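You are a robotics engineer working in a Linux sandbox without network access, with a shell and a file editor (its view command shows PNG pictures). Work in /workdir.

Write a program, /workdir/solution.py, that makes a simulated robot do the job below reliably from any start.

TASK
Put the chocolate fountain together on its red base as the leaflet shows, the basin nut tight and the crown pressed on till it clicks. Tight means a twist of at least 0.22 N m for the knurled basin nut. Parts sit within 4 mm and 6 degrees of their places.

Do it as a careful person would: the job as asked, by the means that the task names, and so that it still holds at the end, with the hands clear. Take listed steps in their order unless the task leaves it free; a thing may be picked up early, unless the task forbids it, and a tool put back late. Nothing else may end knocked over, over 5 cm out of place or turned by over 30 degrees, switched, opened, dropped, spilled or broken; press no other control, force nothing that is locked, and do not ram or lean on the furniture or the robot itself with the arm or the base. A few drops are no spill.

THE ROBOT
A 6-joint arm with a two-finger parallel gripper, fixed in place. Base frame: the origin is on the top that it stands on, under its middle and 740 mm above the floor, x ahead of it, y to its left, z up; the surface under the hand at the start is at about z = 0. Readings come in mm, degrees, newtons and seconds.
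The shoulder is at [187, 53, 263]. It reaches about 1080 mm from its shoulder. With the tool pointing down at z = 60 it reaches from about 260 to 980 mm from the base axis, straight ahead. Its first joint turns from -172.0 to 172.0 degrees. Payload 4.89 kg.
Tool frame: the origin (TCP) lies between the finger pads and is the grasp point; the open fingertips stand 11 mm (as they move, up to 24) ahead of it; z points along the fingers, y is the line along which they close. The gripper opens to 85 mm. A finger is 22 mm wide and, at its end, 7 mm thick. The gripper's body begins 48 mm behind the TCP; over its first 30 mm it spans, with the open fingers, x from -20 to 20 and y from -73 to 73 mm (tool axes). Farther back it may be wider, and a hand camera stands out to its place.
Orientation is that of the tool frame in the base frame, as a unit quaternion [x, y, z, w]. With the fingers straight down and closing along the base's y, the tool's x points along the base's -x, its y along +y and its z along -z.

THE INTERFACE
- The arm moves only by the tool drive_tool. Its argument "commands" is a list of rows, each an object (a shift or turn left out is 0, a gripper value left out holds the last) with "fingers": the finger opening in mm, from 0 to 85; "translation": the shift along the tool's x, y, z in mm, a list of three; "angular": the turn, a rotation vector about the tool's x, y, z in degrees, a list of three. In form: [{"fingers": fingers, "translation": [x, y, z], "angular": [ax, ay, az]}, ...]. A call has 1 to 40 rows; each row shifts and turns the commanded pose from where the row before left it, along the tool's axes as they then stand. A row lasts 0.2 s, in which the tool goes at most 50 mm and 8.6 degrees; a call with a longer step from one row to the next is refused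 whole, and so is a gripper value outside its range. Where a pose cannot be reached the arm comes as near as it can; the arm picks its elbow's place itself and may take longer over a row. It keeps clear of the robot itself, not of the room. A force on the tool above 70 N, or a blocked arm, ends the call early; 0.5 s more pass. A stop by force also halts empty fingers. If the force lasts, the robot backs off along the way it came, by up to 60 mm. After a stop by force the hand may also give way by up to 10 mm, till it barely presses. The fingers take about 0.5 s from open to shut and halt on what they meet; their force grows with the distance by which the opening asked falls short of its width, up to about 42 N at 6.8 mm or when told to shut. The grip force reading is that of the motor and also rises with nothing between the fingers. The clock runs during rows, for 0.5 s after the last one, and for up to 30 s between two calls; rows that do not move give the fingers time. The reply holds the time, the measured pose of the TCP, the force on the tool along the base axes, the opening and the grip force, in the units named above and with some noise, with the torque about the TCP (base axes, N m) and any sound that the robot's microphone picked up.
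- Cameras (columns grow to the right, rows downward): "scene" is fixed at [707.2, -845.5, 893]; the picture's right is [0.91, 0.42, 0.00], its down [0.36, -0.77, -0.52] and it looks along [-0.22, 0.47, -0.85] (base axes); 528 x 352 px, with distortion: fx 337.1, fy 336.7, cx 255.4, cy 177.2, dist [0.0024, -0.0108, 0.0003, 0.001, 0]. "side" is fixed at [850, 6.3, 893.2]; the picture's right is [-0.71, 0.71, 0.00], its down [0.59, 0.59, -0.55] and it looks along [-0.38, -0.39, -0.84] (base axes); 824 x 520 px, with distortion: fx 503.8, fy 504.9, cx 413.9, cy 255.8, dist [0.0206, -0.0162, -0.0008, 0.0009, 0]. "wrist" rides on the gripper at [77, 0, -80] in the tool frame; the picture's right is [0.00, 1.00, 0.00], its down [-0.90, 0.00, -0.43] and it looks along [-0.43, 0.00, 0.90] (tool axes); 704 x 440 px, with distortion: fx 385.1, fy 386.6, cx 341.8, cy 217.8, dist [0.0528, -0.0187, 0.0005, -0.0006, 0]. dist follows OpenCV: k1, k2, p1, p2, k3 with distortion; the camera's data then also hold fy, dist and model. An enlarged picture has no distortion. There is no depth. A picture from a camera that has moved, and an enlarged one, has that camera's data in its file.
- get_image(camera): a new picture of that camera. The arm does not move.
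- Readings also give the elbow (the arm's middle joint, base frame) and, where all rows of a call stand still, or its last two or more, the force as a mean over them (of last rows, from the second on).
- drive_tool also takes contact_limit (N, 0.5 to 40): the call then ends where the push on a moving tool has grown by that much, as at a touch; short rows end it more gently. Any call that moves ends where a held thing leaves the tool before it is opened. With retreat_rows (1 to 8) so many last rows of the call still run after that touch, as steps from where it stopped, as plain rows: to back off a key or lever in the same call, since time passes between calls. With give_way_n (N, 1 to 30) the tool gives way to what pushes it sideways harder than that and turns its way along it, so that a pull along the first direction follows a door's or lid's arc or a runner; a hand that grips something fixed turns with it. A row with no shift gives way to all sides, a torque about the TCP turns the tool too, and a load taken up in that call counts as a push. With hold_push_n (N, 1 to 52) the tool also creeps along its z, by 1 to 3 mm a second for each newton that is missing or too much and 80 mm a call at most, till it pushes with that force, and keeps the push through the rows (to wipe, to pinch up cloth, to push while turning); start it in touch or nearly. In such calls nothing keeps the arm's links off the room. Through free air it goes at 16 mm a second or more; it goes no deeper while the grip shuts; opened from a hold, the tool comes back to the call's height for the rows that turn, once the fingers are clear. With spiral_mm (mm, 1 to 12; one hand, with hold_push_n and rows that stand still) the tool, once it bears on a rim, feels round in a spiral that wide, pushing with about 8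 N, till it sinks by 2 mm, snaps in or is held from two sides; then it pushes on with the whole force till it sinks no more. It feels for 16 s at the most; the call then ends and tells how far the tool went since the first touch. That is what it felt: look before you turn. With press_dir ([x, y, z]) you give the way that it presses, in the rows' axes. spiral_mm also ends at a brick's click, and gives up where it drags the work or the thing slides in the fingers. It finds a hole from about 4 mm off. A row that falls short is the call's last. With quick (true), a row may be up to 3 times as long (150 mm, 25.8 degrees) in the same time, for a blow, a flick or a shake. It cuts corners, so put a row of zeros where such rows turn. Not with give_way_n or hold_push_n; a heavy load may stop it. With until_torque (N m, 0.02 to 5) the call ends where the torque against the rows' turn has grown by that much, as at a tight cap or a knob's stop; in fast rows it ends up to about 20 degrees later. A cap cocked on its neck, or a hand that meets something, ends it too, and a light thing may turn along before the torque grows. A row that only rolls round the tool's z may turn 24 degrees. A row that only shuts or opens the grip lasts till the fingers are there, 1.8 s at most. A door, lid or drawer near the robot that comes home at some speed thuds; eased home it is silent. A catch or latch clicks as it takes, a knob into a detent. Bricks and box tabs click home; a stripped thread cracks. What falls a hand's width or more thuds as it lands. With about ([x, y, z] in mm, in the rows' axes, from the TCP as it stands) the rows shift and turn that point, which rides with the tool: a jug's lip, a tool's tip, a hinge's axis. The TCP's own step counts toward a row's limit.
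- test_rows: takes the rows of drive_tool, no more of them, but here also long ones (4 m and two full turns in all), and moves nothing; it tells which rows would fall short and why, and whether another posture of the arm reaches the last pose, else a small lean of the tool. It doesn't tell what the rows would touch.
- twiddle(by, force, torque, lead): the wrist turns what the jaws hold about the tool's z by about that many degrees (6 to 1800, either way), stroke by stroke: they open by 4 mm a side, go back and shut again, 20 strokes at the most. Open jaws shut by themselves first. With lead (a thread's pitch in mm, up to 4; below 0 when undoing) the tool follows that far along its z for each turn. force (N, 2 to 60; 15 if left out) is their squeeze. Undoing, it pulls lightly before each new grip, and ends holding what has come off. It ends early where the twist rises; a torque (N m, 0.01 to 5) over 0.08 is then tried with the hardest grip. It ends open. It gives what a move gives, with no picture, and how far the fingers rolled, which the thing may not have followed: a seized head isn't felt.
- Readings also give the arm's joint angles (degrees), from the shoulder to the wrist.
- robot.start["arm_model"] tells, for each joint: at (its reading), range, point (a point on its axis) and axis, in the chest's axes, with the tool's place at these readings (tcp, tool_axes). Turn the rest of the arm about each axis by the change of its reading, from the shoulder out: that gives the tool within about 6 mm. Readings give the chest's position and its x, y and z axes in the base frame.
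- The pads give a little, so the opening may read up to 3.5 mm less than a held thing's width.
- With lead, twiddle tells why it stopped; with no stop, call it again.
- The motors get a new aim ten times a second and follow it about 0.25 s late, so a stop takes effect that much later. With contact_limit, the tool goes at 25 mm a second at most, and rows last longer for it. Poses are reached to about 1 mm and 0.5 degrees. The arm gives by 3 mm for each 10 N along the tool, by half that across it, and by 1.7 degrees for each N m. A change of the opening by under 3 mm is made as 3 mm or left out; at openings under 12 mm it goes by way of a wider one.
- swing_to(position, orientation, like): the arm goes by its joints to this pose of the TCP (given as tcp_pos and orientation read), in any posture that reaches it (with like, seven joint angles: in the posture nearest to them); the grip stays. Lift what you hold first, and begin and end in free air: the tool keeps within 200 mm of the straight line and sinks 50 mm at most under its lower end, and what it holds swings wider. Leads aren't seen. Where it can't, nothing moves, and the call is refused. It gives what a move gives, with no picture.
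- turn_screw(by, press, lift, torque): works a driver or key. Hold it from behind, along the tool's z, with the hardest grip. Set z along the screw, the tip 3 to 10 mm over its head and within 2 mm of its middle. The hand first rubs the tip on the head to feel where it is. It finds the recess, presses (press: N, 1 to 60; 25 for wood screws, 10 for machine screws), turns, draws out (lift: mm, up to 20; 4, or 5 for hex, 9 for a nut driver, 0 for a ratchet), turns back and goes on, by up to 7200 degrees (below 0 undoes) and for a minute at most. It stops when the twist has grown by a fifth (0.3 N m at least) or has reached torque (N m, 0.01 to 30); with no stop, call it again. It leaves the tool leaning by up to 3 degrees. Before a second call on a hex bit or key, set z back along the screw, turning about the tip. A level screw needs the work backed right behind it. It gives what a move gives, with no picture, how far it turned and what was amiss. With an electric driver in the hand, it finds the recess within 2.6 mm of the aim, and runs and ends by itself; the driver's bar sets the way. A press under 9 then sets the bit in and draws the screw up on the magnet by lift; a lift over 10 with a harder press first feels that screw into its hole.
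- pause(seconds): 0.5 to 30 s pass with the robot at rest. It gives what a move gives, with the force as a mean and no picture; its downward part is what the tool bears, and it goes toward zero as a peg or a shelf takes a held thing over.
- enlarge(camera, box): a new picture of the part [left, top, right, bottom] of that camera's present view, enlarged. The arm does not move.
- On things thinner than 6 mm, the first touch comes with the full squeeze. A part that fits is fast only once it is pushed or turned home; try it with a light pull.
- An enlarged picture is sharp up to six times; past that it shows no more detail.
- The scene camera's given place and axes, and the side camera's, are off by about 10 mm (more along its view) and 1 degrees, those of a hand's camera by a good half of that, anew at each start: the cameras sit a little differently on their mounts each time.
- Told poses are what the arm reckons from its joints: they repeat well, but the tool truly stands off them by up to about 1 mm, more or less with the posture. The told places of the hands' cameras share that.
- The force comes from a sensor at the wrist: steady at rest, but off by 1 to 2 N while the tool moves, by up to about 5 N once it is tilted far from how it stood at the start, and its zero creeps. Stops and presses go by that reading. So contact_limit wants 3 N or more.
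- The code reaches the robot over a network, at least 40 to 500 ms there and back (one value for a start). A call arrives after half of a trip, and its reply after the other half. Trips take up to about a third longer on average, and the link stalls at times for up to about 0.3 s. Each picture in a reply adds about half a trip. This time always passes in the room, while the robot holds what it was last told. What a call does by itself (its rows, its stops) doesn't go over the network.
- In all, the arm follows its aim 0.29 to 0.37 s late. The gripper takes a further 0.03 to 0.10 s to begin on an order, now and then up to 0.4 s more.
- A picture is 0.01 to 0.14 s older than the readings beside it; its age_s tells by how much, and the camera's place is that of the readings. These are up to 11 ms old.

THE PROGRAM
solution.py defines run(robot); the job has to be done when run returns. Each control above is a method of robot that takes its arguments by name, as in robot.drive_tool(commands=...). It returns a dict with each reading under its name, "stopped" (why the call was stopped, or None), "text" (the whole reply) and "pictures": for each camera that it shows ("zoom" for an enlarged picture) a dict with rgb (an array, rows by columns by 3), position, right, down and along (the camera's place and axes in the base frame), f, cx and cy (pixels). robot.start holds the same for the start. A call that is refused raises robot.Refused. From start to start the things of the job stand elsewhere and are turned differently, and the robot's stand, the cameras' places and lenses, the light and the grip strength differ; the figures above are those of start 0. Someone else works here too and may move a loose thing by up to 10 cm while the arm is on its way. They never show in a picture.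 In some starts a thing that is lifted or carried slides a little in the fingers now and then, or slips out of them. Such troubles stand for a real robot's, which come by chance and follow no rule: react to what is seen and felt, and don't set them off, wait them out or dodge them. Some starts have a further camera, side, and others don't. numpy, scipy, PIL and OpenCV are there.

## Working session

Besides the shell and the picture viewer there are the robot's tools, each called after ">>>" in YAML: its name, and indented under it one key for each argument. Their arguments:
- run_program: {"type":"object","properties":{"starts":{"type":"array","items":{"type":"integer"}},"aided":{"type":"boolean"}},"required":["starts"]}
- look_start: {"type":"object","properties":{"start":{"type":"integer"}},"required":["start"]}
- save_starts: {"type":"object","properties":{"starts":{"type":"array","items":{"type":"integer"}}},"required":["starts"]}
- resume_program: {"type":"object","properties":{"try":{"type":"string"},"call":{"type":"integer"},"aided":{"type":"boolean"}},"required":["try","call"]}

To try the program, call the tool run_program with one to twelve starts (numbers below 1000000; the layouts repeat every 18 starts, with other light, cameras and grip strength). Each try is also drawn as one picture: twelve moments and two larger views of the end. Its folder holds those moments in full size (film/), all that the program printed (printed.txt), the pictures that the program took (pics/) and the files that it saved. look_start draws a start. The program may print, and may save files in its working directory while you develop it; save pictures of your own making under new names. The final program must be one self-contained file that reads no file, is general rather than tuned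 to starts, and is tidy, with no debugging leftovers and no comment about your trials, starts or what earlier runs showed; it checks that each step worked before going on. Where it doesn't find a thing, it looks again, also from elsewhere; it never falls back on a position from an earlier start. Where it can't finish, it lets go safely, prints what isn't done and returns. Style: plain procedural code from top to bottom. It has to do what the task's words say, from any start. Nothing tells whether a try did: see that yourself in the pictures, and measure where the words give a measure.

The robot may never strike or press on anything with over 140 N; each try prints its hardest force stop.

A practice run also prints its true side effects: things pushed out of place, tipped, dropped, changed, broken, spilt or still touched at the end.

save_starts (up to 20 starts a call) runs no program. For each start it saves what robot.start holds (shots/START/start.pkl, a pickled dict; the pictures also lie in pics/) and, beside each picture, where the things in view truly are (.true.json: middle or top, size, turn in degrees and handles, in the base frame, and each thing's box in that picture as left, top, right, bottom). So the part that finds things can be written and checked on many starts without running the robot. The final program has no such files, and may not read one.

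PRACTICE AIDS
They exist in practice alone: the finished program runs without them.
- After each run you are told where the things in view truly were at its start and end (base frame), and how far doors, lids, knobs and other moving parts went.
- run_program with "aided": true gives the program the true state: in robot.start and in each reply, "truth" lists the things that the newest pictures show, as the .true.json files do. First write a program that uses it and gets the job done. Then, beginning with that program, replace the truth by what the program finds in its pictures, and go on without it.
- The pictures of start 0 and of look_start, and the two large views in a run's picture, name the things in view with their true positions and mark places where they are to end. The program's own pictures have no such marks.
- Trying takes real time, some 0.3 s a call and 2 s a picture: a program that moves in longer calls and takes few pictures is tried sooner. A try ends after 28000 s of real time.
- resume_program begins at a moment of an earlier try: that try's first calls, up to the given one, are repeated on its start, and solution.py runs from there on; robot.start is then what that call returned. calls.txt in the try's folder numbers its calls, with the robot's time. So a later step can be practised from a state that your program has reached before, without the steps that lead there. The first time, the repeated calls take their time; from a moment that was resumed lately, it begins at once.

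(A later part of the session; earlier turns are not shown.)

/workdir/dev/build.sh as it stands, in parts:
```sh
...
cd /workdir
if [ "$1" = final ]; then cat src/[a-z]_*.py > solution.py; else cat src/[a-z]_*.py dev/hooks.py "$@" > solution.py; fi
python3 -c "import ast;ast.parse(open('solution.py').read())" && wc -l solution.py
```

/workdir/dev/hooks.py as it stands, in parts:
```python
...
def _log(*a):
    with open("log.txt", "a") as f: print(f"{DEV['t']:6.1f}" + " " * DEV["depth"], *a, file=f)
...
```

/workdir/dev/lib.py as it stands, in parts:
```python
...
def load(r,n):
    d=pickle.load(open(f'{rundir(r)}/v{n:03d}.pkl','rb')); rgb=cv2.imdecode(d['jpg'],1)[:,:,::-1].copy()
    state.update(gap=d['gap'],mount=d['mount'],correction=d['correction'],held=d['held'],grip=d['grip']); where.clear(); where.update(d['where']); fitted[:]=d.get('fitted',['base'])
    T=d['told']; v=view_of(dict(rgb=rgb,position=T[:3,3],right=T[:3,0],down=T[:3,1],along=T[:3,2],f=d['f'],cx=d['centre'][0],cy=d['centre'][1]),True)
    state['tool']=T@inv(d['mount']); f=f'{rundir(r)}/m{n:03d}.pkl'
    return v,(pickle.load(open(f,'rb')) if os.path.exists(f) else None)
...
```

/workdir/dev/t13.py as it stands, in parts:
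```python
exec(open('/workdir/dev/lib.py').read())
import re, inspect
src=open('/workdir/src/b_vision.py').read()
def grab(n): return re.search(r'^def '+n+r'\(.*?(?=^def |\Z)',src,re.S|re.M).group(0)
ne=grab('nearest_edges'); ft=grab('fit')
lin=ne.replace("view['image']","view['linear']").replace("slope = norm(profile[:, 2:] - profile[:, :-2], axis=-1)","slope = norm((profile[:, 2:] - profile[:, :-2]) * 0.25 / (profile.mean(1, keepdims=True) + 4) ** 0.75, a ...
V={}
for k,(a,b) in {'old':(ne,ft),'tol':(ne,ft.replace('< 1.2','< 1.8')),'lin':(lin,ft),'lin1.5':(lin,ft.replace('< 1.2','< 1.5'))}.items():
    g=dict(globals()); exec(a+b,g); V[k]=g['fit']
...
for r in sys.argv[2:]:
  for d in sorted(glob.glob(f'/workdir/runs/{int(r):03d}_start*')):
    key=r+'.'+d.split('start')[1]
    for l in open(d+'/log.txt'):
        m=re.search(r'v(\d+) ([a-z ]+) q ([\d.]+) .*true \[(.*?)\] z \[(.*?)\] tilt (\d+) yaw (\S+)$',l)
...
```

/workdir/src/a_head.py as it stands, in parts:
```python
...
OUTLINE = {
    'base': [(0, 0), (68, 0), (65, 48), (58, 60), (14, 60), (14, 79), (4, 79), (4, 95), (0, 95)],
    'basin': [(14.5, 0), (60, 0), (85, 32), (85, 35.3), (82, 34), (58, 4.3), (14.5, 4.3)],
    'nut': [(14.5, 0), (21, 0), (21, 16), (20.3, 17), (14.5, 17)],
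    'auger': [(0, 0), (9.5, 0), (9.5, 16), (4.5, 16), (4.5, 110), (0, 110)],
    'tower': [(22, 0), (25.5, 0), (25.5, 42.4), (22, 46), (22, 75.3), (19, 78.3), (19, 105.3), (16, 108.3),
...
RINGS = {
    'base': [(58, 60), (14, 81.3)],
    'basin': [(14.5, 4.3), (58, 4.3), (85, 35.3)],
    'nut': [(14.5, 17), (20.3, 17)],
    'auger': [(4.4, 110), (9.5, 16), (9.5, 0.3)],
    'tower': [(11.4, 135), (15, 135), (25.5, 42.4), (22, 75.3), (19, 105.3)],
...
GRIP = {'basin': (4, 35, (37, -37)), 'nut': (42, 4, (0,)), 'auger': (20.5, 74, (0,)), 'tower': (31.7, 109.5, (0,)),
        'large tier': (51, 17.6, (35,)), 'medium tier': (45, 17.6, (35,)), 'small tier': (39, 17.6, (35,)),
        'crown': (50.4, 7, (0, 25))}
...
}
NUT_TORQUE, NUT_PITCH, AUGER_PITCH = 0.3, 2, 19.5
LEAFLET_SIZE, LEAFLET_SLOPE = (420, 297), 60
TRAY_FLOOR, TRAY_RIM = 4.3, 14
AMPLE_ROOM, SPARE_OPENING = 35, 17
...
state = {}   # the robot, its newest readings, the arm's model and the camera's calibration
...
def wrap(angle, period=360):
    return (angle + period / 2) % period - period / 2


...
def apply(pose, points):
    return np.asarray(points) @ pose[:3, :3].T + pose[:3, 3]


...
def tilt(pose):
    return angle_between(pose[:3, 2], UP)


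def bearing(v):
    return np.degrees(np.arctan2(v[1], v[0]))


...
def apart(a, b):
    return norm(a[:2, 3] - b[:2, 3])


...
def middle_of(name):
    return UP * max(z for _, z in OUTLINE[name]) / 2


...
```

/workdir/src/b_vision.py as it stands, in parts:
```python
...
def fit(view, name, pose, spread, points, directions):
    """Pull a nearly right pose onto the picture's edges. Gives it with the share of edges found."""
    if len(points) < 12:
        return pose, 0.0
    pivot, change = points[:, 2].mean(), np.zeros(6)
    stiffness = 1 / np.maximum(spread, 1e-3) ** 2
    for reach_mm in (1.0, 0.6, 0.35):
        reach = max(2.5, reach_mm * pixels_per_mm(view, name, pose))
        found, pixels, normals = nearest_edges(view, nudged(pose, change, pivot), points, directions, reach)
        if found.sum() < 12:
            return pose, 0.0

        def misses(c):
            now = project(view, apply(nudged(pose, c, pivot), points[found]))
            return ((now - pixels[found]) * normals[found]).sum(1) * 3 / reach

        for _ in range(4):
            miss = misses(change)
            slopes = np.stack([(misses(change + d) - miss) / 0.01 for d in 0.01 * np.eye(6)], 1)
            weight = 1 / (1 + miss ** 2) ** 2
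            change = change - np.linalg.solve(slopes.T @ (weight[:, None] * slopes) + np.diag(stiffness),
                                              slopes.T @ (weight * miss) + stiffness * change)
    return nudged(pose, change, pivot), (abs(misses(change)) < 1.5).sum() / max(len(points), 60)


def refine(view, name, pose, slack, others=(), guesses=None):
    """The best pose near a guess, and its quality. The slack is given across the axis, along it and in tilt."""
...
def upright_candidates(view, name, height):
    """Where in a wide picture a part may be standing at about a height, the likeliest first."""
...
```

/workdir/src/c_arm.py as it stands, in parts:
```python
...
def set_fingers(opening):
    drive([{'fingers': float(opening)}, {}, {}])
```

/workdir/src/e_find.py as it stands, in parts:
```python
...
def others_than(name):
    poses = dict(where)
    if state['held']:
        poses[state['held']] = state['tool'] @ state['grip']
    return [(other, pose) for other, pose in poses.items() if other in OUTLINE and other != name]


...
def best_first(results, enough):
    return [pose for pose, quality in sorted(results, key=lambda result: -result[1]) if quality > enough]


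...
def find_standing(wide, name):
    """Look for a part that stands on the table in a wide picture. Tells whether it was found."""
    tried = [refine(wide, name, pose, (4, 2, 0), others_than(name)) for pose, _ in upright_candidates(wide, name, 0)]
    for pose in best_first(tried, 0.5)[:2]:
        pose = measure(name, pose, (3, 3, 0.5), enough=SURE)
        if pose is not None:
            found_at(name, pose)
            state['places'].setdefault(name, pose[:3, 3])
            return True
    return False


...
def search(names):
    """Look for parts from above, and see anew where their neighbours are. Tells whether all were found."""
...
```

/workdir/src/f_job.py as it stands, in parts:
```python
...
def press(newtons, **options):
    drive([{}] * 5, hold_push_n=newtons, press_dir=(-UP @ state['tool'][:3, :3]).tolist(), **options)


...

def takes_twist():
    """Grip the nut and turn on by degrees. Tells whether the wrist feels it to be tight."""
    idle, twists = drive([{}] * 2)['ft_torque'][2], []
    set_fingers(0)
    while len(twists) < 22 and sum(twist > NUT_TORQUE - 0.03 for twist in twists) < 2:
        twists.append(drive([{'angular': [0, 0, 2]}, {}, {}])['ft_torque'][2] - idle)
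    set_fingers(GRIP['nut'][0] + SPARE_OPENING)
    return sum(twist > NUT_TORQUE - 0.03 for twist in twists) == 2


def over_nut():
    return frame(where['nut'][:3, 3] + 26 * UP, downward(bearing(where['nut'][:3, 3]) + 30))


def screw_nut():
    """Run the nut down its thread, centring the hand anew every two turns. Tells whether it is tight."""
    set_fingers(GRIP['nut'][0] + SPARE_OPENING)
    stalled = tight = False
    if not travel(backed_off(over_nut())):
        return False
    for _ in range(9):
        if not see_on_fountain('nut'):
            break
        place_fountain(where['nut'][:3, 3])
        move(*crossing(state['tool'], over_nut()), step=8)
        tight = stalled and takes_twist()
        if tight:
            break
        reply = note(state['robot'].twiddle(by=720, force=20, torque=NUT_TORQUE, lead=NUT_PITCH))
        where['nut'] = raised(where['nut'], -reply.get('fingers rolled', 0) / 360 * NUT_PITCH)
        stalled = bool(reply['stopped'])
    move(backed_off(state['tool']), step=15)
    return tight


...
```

View /tmp/m.png

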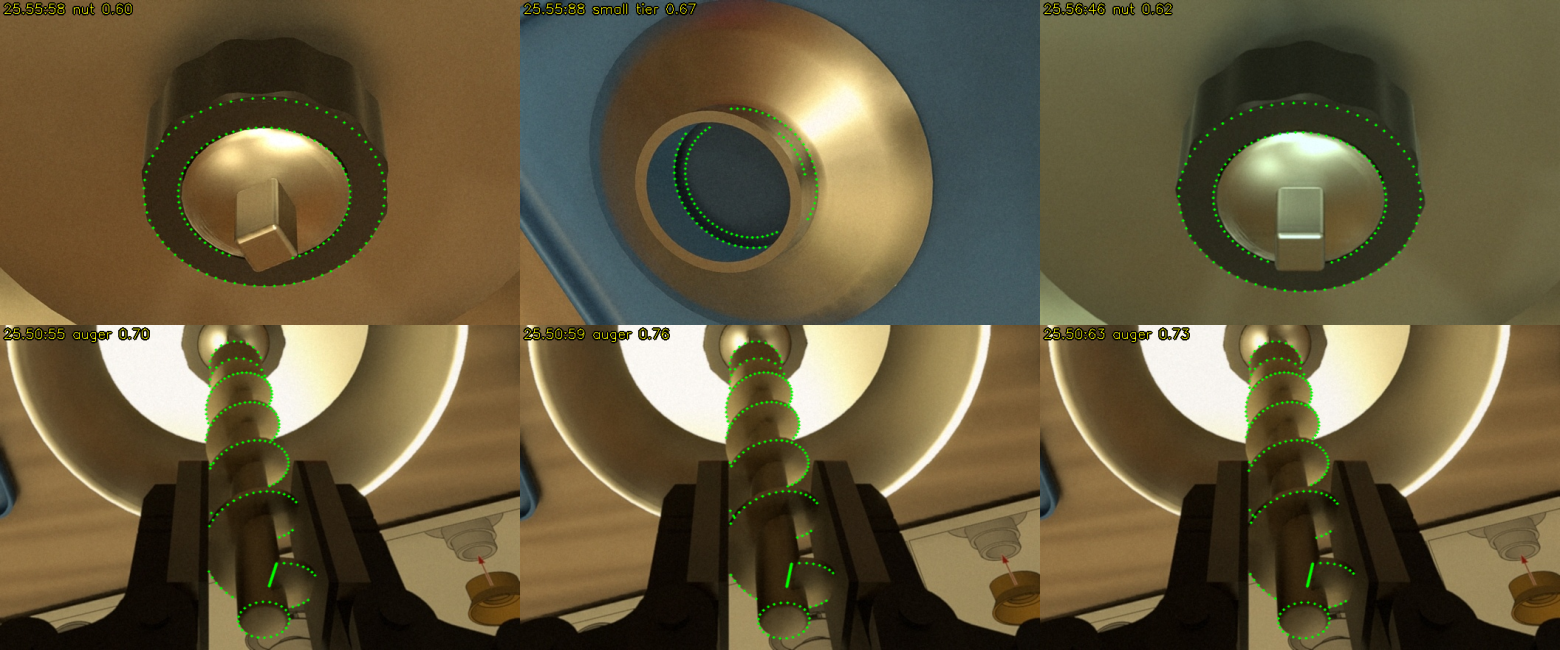

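```bash
cd /workdir; cat > dev/t16.py <<'E'
exec(open('/workdir/dev/lib.py').read())
import re
src=open('/workdir/src/b_vision.py').read()
def grab(n): return re.search(r'^def '+n+r'\(.*?(?=^def |\Z)',src,re.S|re.M).group(0)
ft=grab('fit'); R=[]; K=[]
for r in ('24','25'):
  for d in sorted(glob.glob(f'/workdir/runs/{int(r):03d}_start*')):
    key=r+'.'+d.split('start')[1]
    for l in open(d+'/log.txt'):
        m=re.search(r'v(\d+) (nut) q ([\d.]+) .*true \[(.*?)\] z \[(.*?)\] tilt (\d+) yaw (\S+)$',l)
        if not m: continue
        v,mm=load(key,int(m.group(1)))
        name=mm['name']; xy=np.array(m.group(4).split(','),float); z=np.mean(np.array(m.group(5).split(','),float)); row=[]; K=[]
        for post in (81.3,79):
          for rr in (14.5,14.25):
            for last in (0.35,0.6):
              OUTLINE['base'][5:7]=[(14,post),(4,post)]; 
              for g in (3,-1): state.get('masks',{}).pop(('base',g),None)
              RINGS['nut'][0]=(rr,17); exec(ft.replace('(1.0, 0.6, 0.35)',f'(1.0, 0.7, {last})'),globals())
              T,q=refine(v,name,mm['pose'],mm['spread'],mm['others'],mm['guesses']); K.append((post,rr,last))
              row.append((q,*(apply(T,middle_of(name))-np.r_[xy,z]),tilt(T)-float(m.group(6))))
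        R.append((abs(z-72.5)<1,np.array(row)))
for seated in (True,False):
    A=np.array([r[1] for r in R if r[0]==seated]); err=norm(A[:,0,1:4],axis=1); t=A[err<4]; f=A[err>12]; print(seated,len(t),len(f))
    for i,k in enumerate(K): print('  ',k,'true',np.percentile(t[:,i,0],[0,5,50]),'false',np.percentile(f[:,i,0],[50,100]) if len(f) else '','xy',norm(t[:,i,1:3],axis=1).mean().round(2),'z',t[:,i,3].mean().round(2),t[:,i,3].std().round(2),'tilt',abs(t[:,i,4]).mean().round(2))
E
python3 dev/t16.py &
cat > dev/t17.py <<'E'
exec(open('/workdir/dev/lib.py').read())
import re
rows=[]
for r in ('19','20','21','22','23','24','25'):
  for d in sorted(glob.glob(f'/workdir/runs/{int(r):03d}_start*')):
    key=r+'.'+d.split('start')[1]; E=[]
    for l in open(d+'/log.txt'):
        m=re.search(r'v(\d+) auger q ([\d.]+) .* yaw (\S+) d .*true \[(.*?)\] z \[(.*?)\] tilt (\d+) yaw (\S+)$',l)
        if not m or int(m.group(6))>5: continue
        dd=pickle.load(open(f'{d}/v{int(m.group(1)):03d}.pkl','rb'))
        if dd['held']!='auger': continue
        tool=dd['told']@inv(dd['mount']); rel=wrap(float(m.group(7))-bearing(tool[:3,0])); E.append((wrap(float(m.group(3))-float(m.group(7))),float(m.group(2))))
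    if E: rows.append((round(rel),key,[round(e[0]) for e in E],min(e[1] for e in E)))
for r in sorted(rows): print(r)
E
python3 dev/t17.py; wait
```

```text
(-165, '25.51', [0, 0, 0], 0.86)
(-165, '25.55', [0, 0, 0], 0.86)
(-164, '23.23', [0, 0, 0], 0.79)
(-161, '20.35', [0, 19, 0, 0], 0.75)
(-157, '24.37', [0, 0, 1, 1, 1], 0.75)
(-151, '19.28', [1, 1, 1], 0.79)
(-151, '19.34', [0, 1, 1, 1, 1], 0.82)
(-151, '23.24', [0, 1, 1], 0.81)
(-151, '24.38', [1, 1, 1], 0.78)
(-151, '24.39', [0, 1, 0], 0.81)
(-151, '24.41', [1, 1, 1, 1], 0.79)
(-151, '24.45', [1, 0, 1], 0.82)
(-151, '24.46', [1, 0, 1], 0.79)
(-151, '24.47', [1, 0, 3, 0, 1], 0.67)
(-151, '25.53', [1, 1, 0], 0.83)
(-151, '25.59', [0, 0, 0], 0.8)
(-150, '19.29', [1, 0, 1, 0, 0], 0.78)
(-150, '20.22', [1, 1, 1, 0], 0.84)
(-150, '20.30', [0, 9, 1, 1], 0.68)
(-150, '21.19', [0, 0, 0, 0], 0.85)
(-150, '21.20', [1, 1, 0], 0.78)
(-150, '22.23', [0, 1, 0], 0.76)
(-150, '22.25', [0, 1, 0], 0.84)
(-150, '22.27', [0, 0, 0], 0.78)
(-150, '23.25', [0, 0, 0], 0.78)
(-150, '24.40', [1, 2, 0], 0.75)
(-150, '24.42', [0, 1, 0], 0.81)
(-150, '24.43', [0, 0, 1], 0.82)
(-150, '24.44', [0, 0, 0], 0.83)
(-150, '24.48', [0, 0, 0], 0.81)
(-150, '25.49', [0, 0, 8, 9], 0.78)
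(-150, '25.52', [0, 0, 0], 0.83)
(-150, '25.54', [0, 0, 0, 0], 0.82)
(-150, '25.56', [1, 0, 0], 0.76)
(-150, '25.57', [0, 3, 3], 0.75)
(-150, '25.58', [1, 0, 1], 0.84)
(-150, '25.60', [0, 0, 0], 0.82)
(-149, '20.31', [0, 1, 1, 0], 0.8)
(-60, '21.21', [1, 0, 0, 1], 0.77)
(165, '25.50', [0, 0, 4, 5, 0, 0, 9, 0, 8, 4, 4], 0.7)
True 123 0
   (81.3, 14.5, 0.35) true [0.67 0.73 0.85] false  xy 0.88 z -0.13 0.29 tilt 0.15
   (81.3, 14.5, 0.6) true [0.56 0.59 0.72] false  xy 0.87 z -0.14 0.43 tilt 0.23
   (81.3, 14.25, 0.35) true [0.5  0.59 0.67] false  xy 0.91 z -0.12 0.62 tilt 0.3
   (81.3, 14.25, 0.6) true [0.7  0.75 0.87] false  xy 0.92 z -0.17 0.65 tilt 0.24
   (79, 14.5, 0.35) true [0.61 0.65 0.85] false  xy 0.9 z -0.11 0.41 tilt 0.25
   (79, 14.5, 0.6) true [0.43 0.53 0.62] false  xy 1.07 z -0.66 0.82 tilt 0.45
   (79, 14.25, 0.35) true [0.5  0.57 0.64] false  xy 0.95 z -0.23 0.69 tilt 0.32
   (79, 14.25, 0.6) true [0.7  0.74 0.87] false  xy 0.94 z -0.25 0.68 tilt 0.24
False 282 31
   (81.3, 14.5, 0.35) true [0.85 0.87 0.96] false [0.28 0.37] xy 0.75 z -0.04 0.35 tilt 0.17
   (81.3, 14.5, 0.6) true [0.87 0.89 0.96] false [0.35 0.47] xy 0.75 z -0.01 0.36 tilt 0.17
   (81.3, 14.25, 0.35) true [0.49 0.51 0.65] false [0.28 0.41] xy 1.14 z 1.4 1.11 tilt 0.72
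   (81.3, 14.25, 0.6) true [0.73 0.82 0.92] false [0.34 0.47] xy 0.98 z 1.19 0.95 tilt 0.55
   (79, 14.5, 0.35) true [0.85 0.87 0.96] false [0.28 0.37] xy 0.75 z -0.04 0.35 tilt 0.17
   (79, 14.5, 0.6) true [0.87 0.89 0.96] false [0.35 0.47] xy 0.75 z -0.01 0.36 tilt 0.17
   (79, 14.25, 0.35) true [0.49 0.51 0.65] false [0.28 0.41] xy 1.14 z 1.4 1.11 tilt 0.72
   (79, 14.25, 0.6) true [0.73 0.82 0.92] false [0.34 0.47] xy 0.98 z 1.19 0.95 tilt 0.55
```

```bash
cd /workdir; sed -i "s/(14, 60), (14, 79), (4, 79), (4, 95)/(14, 60), (14, 81.3), (4, 81.3), (4, 95)/" src/a_head.py; grep -A18 ' line_up auger' runs/025_start49/log.txt | cut -c1-200; grep -n 'twiddle' -A8 runs/025_start50/calls.txt | cut -c1-150 | tail -32
```

```text
 353.5  line_up auger 0
 359.4   travel True [634.  35. 219.] room 30 j [-10.  17. 105. 122.  90. -69.] gap 20.9
 360.5   v50 auger q 0.85 [632.9  35.7 121.9] ax [-0.4  0. ] yaw 90 d [ 0.5  0.1 -0.1] | true [632.0, 35.0] z [122.0, 232.0] tilt 0 yaw 90.0
 360.5   v51 nut q 0.87 [617.2   9.6  64.1] ax [ 0.2 -0. ] yaw -0 d [-0.6 -0.1 -0.2] | true [617.0, 9.0] z [64.0, 81.0] tilt 0 yaw 81.0
 360.5   follow_peg
 360.5   = follow_peg True
 365.7   v53 auger q 0.78 [618.    9.7 101.3] ax [-0.   0.2] yaw 102 d [1.2 0.2 0.6] | true [617.0, 9.0] z [101.0, 211.0] tilt 0 yaw 94.0
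 369.6   v54 auger q 0.79 [617.    9.4  99.9] ax [0.1 0.1] yaw 94 d [ 0.7  0.1 -0.2] | true [616.0, 9.0] z [100.0, 210.0] tilt 0 yaw 85.0
 369.6  = line_up True
 369.6  slide_on auger
 372.6   >> stopped in row 6: the force on the tool changed by as much as was asked; the commanded pose now lies on the ro {} [617.3, 9.3, 190.2] F [0.3, 0.5, -0.6] gap 20.9
 374.0   >> stopped in row 4: the force on the tool changed by as much as was asked; the commanded pose now lies on the ro {} [617.4, 9.3, 189.9] F [-0.4, 0.3, 0.2] gap 20.9
 387.0   >> stopped in row 5: it sank and bears again, or is held from two sides; the commanded pose is now the measured o {'the tool went since the first touch': [0.2, -0.2, -6.4]} [617.7, 9.0, 183.5
 388.3   >> stopped in row 3: the force on the tool changed by as much as was asked; the commanded pose now lies on the ro {} [618.0, 9.1, 181.7] F [-0.3, -0.3, -1.4] gap 20.9
 388.3  = slide_on True
 391.9  find_on_fountain auger
 393.9   travel True [578. -44. 281.] room 83 j [-26.   3. 113. 119.  78. -78.] gap 37.7
 393.9   v55 auger q 0.92 [617.1   9.3  81.9] ax [0.1 0.2] yaw 97 d [-0.1 -0.3 -1.3] | true [617.0, 9.0] z [82.0, 192.0] tilt 0 yaw 90.0
 393.9  = find_on_fountain True
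88:88 211.8 s twiddle
89-89 212.2 s enlarge
90-90 218.6 s drive_tool
91:91 263.2 s twiddle
92-92 263.7 s enlarge
93-93 270.1 s drive_tool
94:94 315.1 s twiddle
95-95 315.6 s enlarge
96-96 322.0 s drive_tool
97:97 335.2 s twiddle
98-98 335.6 s enlarge
99-99 337.4 s drive_tool
100-100 338.9 s drive_tool
101-101 340.8 s drive_tool
102-102 342.5 s drive_tool
103-103 344.2 s drive_tool
104-104 345.9 s drive_tool
105-105 347.6 s drive_tool
--
125:125 394.4 s twiddle
126-126 394.8 s enlarge
127-127 398.0 s drive_tool
128-128 399.5 s drive_tool
129-129 401.6 s drive_tool
130-130 403.3 s drive_tool
131-131 405.0 s drive_tool
132-132 406.7 s drive_tool
133-133 408.6 s drive_tool
```

```bash
cd /workdir; cat > solution.py <<'E'
import numpy as np
def show(tag, r, idle):
    t = {x['name']: x['yaw'] for x in r.get('truth', []) if 'nut' in x['name'] or 'base' in x['name']}
    print(tag, r['time_s'], 'tz %.3f' % (r['ft_torque'][2] - idle), 'F', r['contact_force'], 'z', r['tcp_pos'][2], r['finger_gap'], r['stopped'], r.get('heard'), t)
def run(robot):
    idle = robot.drive_tool(commands=[{}] * 2)['ft_torque'][2]
    show('grip', robot.drive_tool(commands=[{'fingers': 0}, {}, {}]), idle)
    for i in range(9):
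        show('free', robot.drive_tool(commands=[{'angular': [0, 0, 2]}, {}, {}]), idle)
    print([(x['name'], x['yaw']) for x in robot.get_image(camera='wrist')['truth'] if 'nut' in x['name'] or 'base' in x['name']])
    show('open', robot.drive_tool(commands=[{'fingers': 59}, {}, {}]), idle)
    show('grip', robot.drive_tool(commands=[{'fingers': 0}, {}, {}]), idle)
    show('push', robot.drive_tool(commands=[{}] * 4, hold_push_n=10), idle)
    for i in range(7):
        show('push', robot.drive_tool(commands=[{'angular': [0, 0, 2]}, {}, {}], hold_push_n=10), idle)
    print([(x['name'], x['yaw']) for x in robot.get_image(camera='wrist')['truth'] if 'nut' in x['name'] or 'base' in x['name']])
    show('open', robot.drive_tool(commands=[{'fingers': 59}, {}, {}]), idle)
E
```

```text
(no output)
```

>>> resume_program:
  try: "025_start50"
  call: 99
  aided: true

```text
start 50: the program ran to its end; ended at 378 s after 24 calls; force stops 0; side effects: none; picture: runs/026_start50/film.png
truly, at the start (base frame, mm): fountain base middle [687.0, 30.0, 48.0], turned 68.0 degrees; fountain basin middle [529.0, -236.0, 22.0], turned 42.0 degrees; fountain auger middle [441.0, -129.0, 59.0], turned 42.0 degrees; fountain tower middle [382.0, -190.0, 72.0], turned 42.0 degrees; large fountain tier middle [915.0, 292.0, 19.0], turned 42.0 degrees; medium fountain tier middle [911.0, 93.0, 19.0], turned 134.0 degrees; small fountain tier middle [988.0, 162.0, 19.0], turned -48.0 degrees; knurled basin nut middle [506.0, -82.0, 13.0], turned 42.0 degrees; fountain crown middle [847.0, 197.0, 15.0], turned -3.0 degrees; chocolate fountain leaflet middle [500.0, 252.0, 133.0], turned 51.0 degrees; bread crumbs canister middle [283.0, 636.0, 285.0],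 turned 154.0 degrees
truly, at the end (base frame, mm): fountain base middle [686.0, 30.0, 48.0], turned 53.0 degrees; fountain basin middle [686.0, 30.0, 78.0], turned 42.0 degrees; fountain auger middle [441.0, -129.0, 59.0], turned 42.0 degrees; fountain tower middle [382.0, -190.0, 72.0], turned 42.0 degrees; large fountain tier middle [915.0, 292.0, 19.0], turned 42.0 degrees; medium fountain tier middle [911.0, 93.0, 19.0], turned 134.0 degrees; small fountain tier middle [988.0, 162.0, 19.0], turned -48.0 degrees; knurled basin nut middle [686.0, 30.0, 72.0], turned 53.0 degrees; fountain crown middle [847.0, 197.0, 15.0], turned -3.0 degrees; chocolate fountain leaflet middle [500.0, 252.0, 133.0], turned 51.0 degrees; tier draining tray middle [914.0, 210.0, 6.0], turned 42.0 degrees; basin draining tray middle [503.0, -206.0, 7.0], turned 42.0 degrees
grip 340.8 tz 0.080 F [-1.8, -1.1, 3.5] z 90.1 40.8 None None {'fountain base': 68.0, 'knurled basin nut': 80.0}
free 342.5 tz 0.070 F [0.6, 1.3, 1.6] z 90.0 40.8 None None {'fountain base': 68.0, 'knurled basin nut': 78.0}
free 344.2 tz -0.070 F [3.0, -3.3, 0.0] z 90.0 40.8 None None {'fountain base': 66.0, 'knurled basin nut': 76.0}
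free 345.9 tz 0.220 F [-1.1, 3.1, 1.3] z 90.0 40.8 None None {'fountain base': 65.0, 'knurled basin nut': 74.0}
free 347.6 tz 0.200 F [-0.8, 2.4, 1.1] z 90.0 40.8 None None {'fountain base': 63.0, 'knurled basin nut': 72.0}
free 349.4 tz -0.070 F [1.8, -5.6, 0.4] z 90.0 40.8 None None {'fountain base': 62.0, 'knurled basin nut': 69.0}
free 351.1 tz 0.150 F [-0.5, 1.9, 1.2] z 89.9 40.8 None None {'fountain base': 60.0, 'knurled basin nut': 68.0}
free 352.8 tz -0.150 F [2.5, -3.2, 0.5] z 89.8 40.8 None None {'fountain base': 59.0, 'knurled basin nut': 66.0}
free 354.5 tz 0.050 F [3.2, 3.2, 0.4] z 89.7 40.8 None None {'fountain base': 57.0, 'knurled basin nut': 63.0}
free 356.2 tz 0.160 F [1.9, 3.1, 0.6] z 89.7 40.8 None None {'fountain base': 55.0, 'knurled basin nut': 61.0}
[('fountain base', 55.0), ('knurled basin nut', 61.0)]
open 359.6 tz 0.000 F [0.2, 0.2, 0.3] z 89.5 58.8 None None {'fountain base': 55.0, 'knurled basin nut': 61.0}
grip 361.4 tz -0.170 F [1.2, -3.6, 0.3] z 89.7 40.8 None None {'fountain base': 55.0, 'knurled basin nut': 61.0}
push 363.4 tz 0.300 F [-2.6, 1.2, 8.5] z 89.5 40.8 None None {'fountain base': 55.0, 'knurled basin nut': 61.0}
push 365.1 tz 0.690 F [-3.7, 1.6, 11.3] z 89.1 40.8 None None {'fountain base': 55.0, 'knurled basin nut': 60.0}
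push 366.8 tz 0.500 F [-1.7, -1.1, 8.6] z 88.9 40.8 None None {'fountain base': 54.0, 'knurled basin nut': 58.0}
push 368.5 tz 0.740 F [-2.0, 1.8, 8.1] z 88.6 40.8 None None {'fountain base': 54.0, 'knurled basin nut': 57.0}
push 370.2 tz 0.710 F [-1.9, 2.2, 8.3] z 88.2 40.8 None None {'fountain base': 53.0, 'knurled basin nut': 55.0}
push 371.9 tz 0.610 F [1.0, 0.0, 8.9] z 88.0 40.8 None None {'fountain base': 53.0, 'knurled basin nut': 54.0}
push 373.6 tz 0.890 F [0.1, 0.7, 11.5] z 87.8 41.2 None None {'fountain base': 53.0, 'knurled basin nut': 54.0}
push 375.3 tz 0.800 F [0.9, -1.9, 11.3] z 87.7 41.5 None None {'fountain base': 53.0, 'knurled basin nut': 53.0}
[('fountain base', 53.0), ('knurled basin nut', 53.0)]
open 378.2 tz 0.000 F [0.2, 0.1, 0.2] z 87.6 59.2 None None {'fountain base': 53.0, 'knurled basin nut': 53.0}
```

```bash
cd /workdir; cat > solution.py <<'E'
import numpy as np
def show(tag, robot, r, idle, **k):
    more = [robot.drive_tool(commands=[{}], **k) for _ in range(3)]
    t = {x['name']: x['yaw'] for x in r.get('truth', []) if 'nut' in x['name'] or 'base' in x['name']}
    print(tag, r['time_s'], 'tz', [round(m['ft_torque'][2] - idle, 2) for m in [r] + more], 'F', r['contact_force'], 'z', r['tcp_pos'][2], r['finger_gap'], r['finger_force'], r['stopped'], r.get('heard'), t['knurled basin nut'] - t['fountain base'], t['fountain base'])
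    return r
def run(robot):
    idle = robot.drive_tool(commands=[{}] * 2)['ft_torque'][2]
    show('grip', robot, robot.drive_tool(commands=[{'fingers': 0}, {}, {}]), idle)
    r = show('push', robot, robot.drive_tool(commands=[{}] * 4, hold_push_n=12), idle); print(r['text'])
    for i in range(4):
        show('back', robot, robot.drive_tool(commands=[{'angular': [0, 0, -3]}, {}, {}], hold_push_n=12), idle)
    for i in range(19):
        show('push', robot, robot.drive_tool(commands=[{'angular': [0, 0, 2]}, {}, {}], hold_push_n=12), idle)
    show('open', robot, robot.drive_tool(commands=[{'fingers': 59}, {}, {}]), idle)
E
```

```text
(no output)
```

>>> resume_program:
  try: "025_start50"
  call: 96
  aided: true

```text
start 50: the program ran to its end; ended at 470 s after 105 calls; force stops 0; side effects: none; picture: runs/027_start50/film.png
truly, at the start (base frame, mm): fountain base middle [687.0, 30.0, 48.0], turned 68.0 degrees; fountain basin middle [529.0, -236.0, 22.0], turned 42.0 degrees; fountain auger middle [441.0, -129.0, 59.0], turned 42.0 degrees; fountain tower middle [382.0, -190.0, 72.0], turned 42.0 degrees; large fountain tier middle [915.0, 292.0, 19.0], turned 42.0 degrees; medium fountain tier middle [911.0, 93.0, 19.0], turned 134.0 degrees; small fountain tier middle [988.0, 162.0, 19.0], turned -48.0 degrees; knurled basin nut middle [506.0, -82.0, 13.0], turned 42.0 degrees; fountain crown middle [847.0, 197.0, 15.0], turned -3.0 degrees; chocolate fountain leaflet middle [500.0, 252.0, 133.0], turned 51.0 degrees; bread crumbs canister middle [283.0, 636.0, 285.0], turned 154.0 degrees
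truly, at the end (base frame, mm): fountain base middle [686.0, 31.0, 48.0], turned 68.0 degrees; fountain basin middle [686.0, 30.0, 78.0], turned 57.0 degrees; fountain auger middle [441.0, -129.0, 59.0], turned 42.0 degrees; fountain tower middle [382.0, -190.0, 72.0], turned 42.0 degrees; large fountain tier middle [915.0, 292.0, 19.0], turned 42.0 degrees; medium fountain tier middle [911.0, 93.0, 19.0], turned 134.0 degrees; small fountain tier middle [988.0, 162.0, 19.0], turned -48.0 degrees; knurled basin nut middle [686.0, 31.0, 72.0], turned 73.0 degrees; fountain crown middle [847.0, 197.0, 15.0], turned -3.0 degrees; chocolate fountain leaflet middle [500.0, 252.0, 133.0], turned 51.0 degrees; tier draining tray middle [914.0, 210.0, 6.0], turned 42.0 degrees; basin draining tray middle [503.0, -206.0, 7.0], turned 42.0 degrees
1.7]
elbow: [297.0, -33.0, 614.0]
joints allow a turn about the tool's z of: [210.0, -130.0]
chest position: [0.0, -0.0, 263.0]
chest axes: [[1.0, 0.0, 0.0003], [0.0, 1.0, 0.0], [-0.0003, 0.0, 1.0]]
back 336.7 tz [-0.02, -0.02, -0.03, -0.03] F [-3.6, 1.0, 12.0] z 91.0 41.5 37.0 None None 21.0 69.0
back 342.3 tz [-0.04, -0.03, -0.03, -0.02] F [-3.6, 1.0, 11.9] z 91.0 41.5 37.9 None None 24.0 69.0
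back 347.9 tz [-0.05, -0.05, -0.04, -0.04] F [-3.9, 0.9, 12.0] z 91.0 41.5 37.8 None None 27.0 69.0
back 353.5 tz [-0.04, -0.03, -0.03, -0.03] F [-3.8, 0.9, 12.1] z 91.0 41.5 37.7 None None 30.0 69.0
push 359.1 tz [0.04, 0.04, 0.03, 0.03] F [-3.7, 0.9, 12.1] z 91.0 41.5 37.7 None None 28.0 69.0
push 364.7 tz [0.03, 0.03, 0.02, 0.03] F [-3.9, 0.5, 12.1] z 91.0 41.5 37.8 None None 26.0 69.0
push 370.3 tz [0.03, 0.03, 0.03, 0.03] F [-4.0, 1.1, 12.3] z 90.9 41.5 38.1 None None 24.0 69.0
push 375.9 tz [0.03, 0.03, 0.03, 0.03] F [-4.2, 1.0, 12.3] z 90.9 41.5 38.0 None None 22.0 69.0
push 381.5 tz [0.08, 0.07, 0.08, 0.06] F [-4.0, 0.8, 12.2] z 90.9 41.5 38.0 None None 20.0 69.0
push 387.1 tz [0.11, 0.05, 0.11, 0.08] F [-0.2, 0.6, 11.2] z 90.9 41.5 37.5 None None 18.0 69.0
push 392.7 tz [0.19, 0.17, 0.14, 0.06] F [-0.2, 1.2, 11.3] z 90.8 41.5 37.7 None None 16.0 69.0
push 398.4 tz [0.23, 0.21, 0.08, 0.04] F [-0.6, 1.8, 11.6] z 90.8 41.5 37.6 None None 15.0 69.0
push 403.9 tz [0.32, 0.12, 0.23, 0.12] F [-4.1, 0.6, 12.1] z 90.7 41.5 38.3 None None 14.0 68.0
push 409.5 tz [0.25, 0.22, 0.19, 0.23] F [0.0, -0.3, 10.6] z 90.6 41.5 37.3 None None 12.0 68.0
push 415.2 tz [0.48, 0.26, 0.15, 0.17] F [-1.2, 2.5, 11.6] z 90.3 41.5 37.7 None None 10.0 68.0
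push 420.8 tz [0.54, 0.34, 0.23, 0.09] F [-0.9, 2.1, 11.8] z 89.8 41.5 37.8 None None 9.0 68.0
push 426.4 tz [0.53, 0.38, 0.12, 0.27] F [-4.1, 0.6, 11.9] z 89.2 42.0 37.4 None None 7.0 68.0
push 432.0 tz [0.63, 0.42, 0.16, 0.13] F [-0.9, 1.0, 11.1] z 88.8 42.0 38.0 None None 6.0 68.0
push 437.6 tz [0.56, 0.28, 0.12, 0.13] F [-0.3, 1.1, 11.6] z 88.5 42.0 37.6 None None 6.0 68.0
push 443.2 tz [0.49, 0.32, 0.06, 0.11] F [0.0, 1.4, 10.5] z 88.0 42.0 37.7 None None 6.0 68.0
push 448.8 tz [0.46, 0.2, 0.2, 0.2] F [-0.1, 1.5, 11.4] z 87.6 42.0 37.3 None None 5.0 68.0
push 454.4 tz [0.39, 0.25, 0.15, 0.26] F [-0.4, 1.1, 11.0] z 87.2 42.0 37.8 None None 5.0 68.0
push 460.0 tz [0.36, 0.32, 0.09, -0.13] F [-0.4, 1.4, 11.1] z 86.9 41.5 37.5 None None 5.0 68.0
open 466.2 tz [0.0, 0.0, 0.0, 0.0] F [0.2, 0.3, 0.2] z 86.8 59.5 0.1 None None 5.0 68.0
```

```bash
cd /workdir; python3 - <<'E'
p='src/f_job.py'; s=open(p).read()
old=s[s.index('def takes_twist'):s.index('def over_nut')]
new='''def takes_twist():
    """Turn the nut on by degrees, pushing down to keep the base from turning. Tells whether it is tight."""
    idle, tight_readings = drive([{}] * 2)['ft_torque'][2], 0
    set_fingers(0)
    press(10)
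    for _ in range(20):
        reply = drive([{'angular': [0, 0, 2]}, {}, {}], hold_push_n=10)
        tight_readings += reply['ft_torque'][2] - idle > TIGHT_TWIST
        if tight_readings == 2:
            break
    set_fingers(GRIP['nut'][0] + SPARE_OPENING)
    return tight_readings == 2


'''
s=s.replace(old,new).replace("torque=NUT_TORQUE, lead","torque=SEATED_TWIST, lead")
open(p,'w').write(s)
p='src/a_head.py'; s=open(p).read()
s=s.replace("NUT_TORQUE, NUT_PITCH, AUGER_PITCH = 0.3, 2, 19.5\n","NUT_PITCH, AUGER_PITCH = 2, 19.5\nSEATED_TWIST, TIGHT_TWIST = 0.18, 0.33  # N m on the nut\n")
open(p,'w').write(s)
p='src/e_find.py'; s=open(p).read()
old=s[s.index('    tried = [refine(wide, name, pose, (4, 2, 0)'):s.index("    for pose in best_first(tried, 0.5)")]
new='''    others = others_than(name)
    tried = [refine(wide, name, pose, (4, 2, 0), others) for pose, _ in upright_candidates(wide, name, 0)
             if all(apart(pose, other) > 20 for _, other in others)]
'''
s=s.replace(old,new); open(p,'w').write(s)
open('dev/hooks.py','a').write('''_drive0 = drive
def drive(rows, **options):
    r = _drive0(rows, **options)
    if rows[0].get('angular') == [0, 0, 2]:
        t = {x['name']: x['yaw'] for x in r.get('truth', []) if 'nut' in x['name'] or 'base' in x['name']}
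        _log('twist', r['ft_torque'][2], 'z', r['tcp_pos'][2], 'grip', r['finger_force'], list(t.values()))
    return r
''')
E
grep -n NUT_TORQUE src/*.py; awk 'length>120' src/*.py; dev/build.sh
```

```text
1388 solution.py
```

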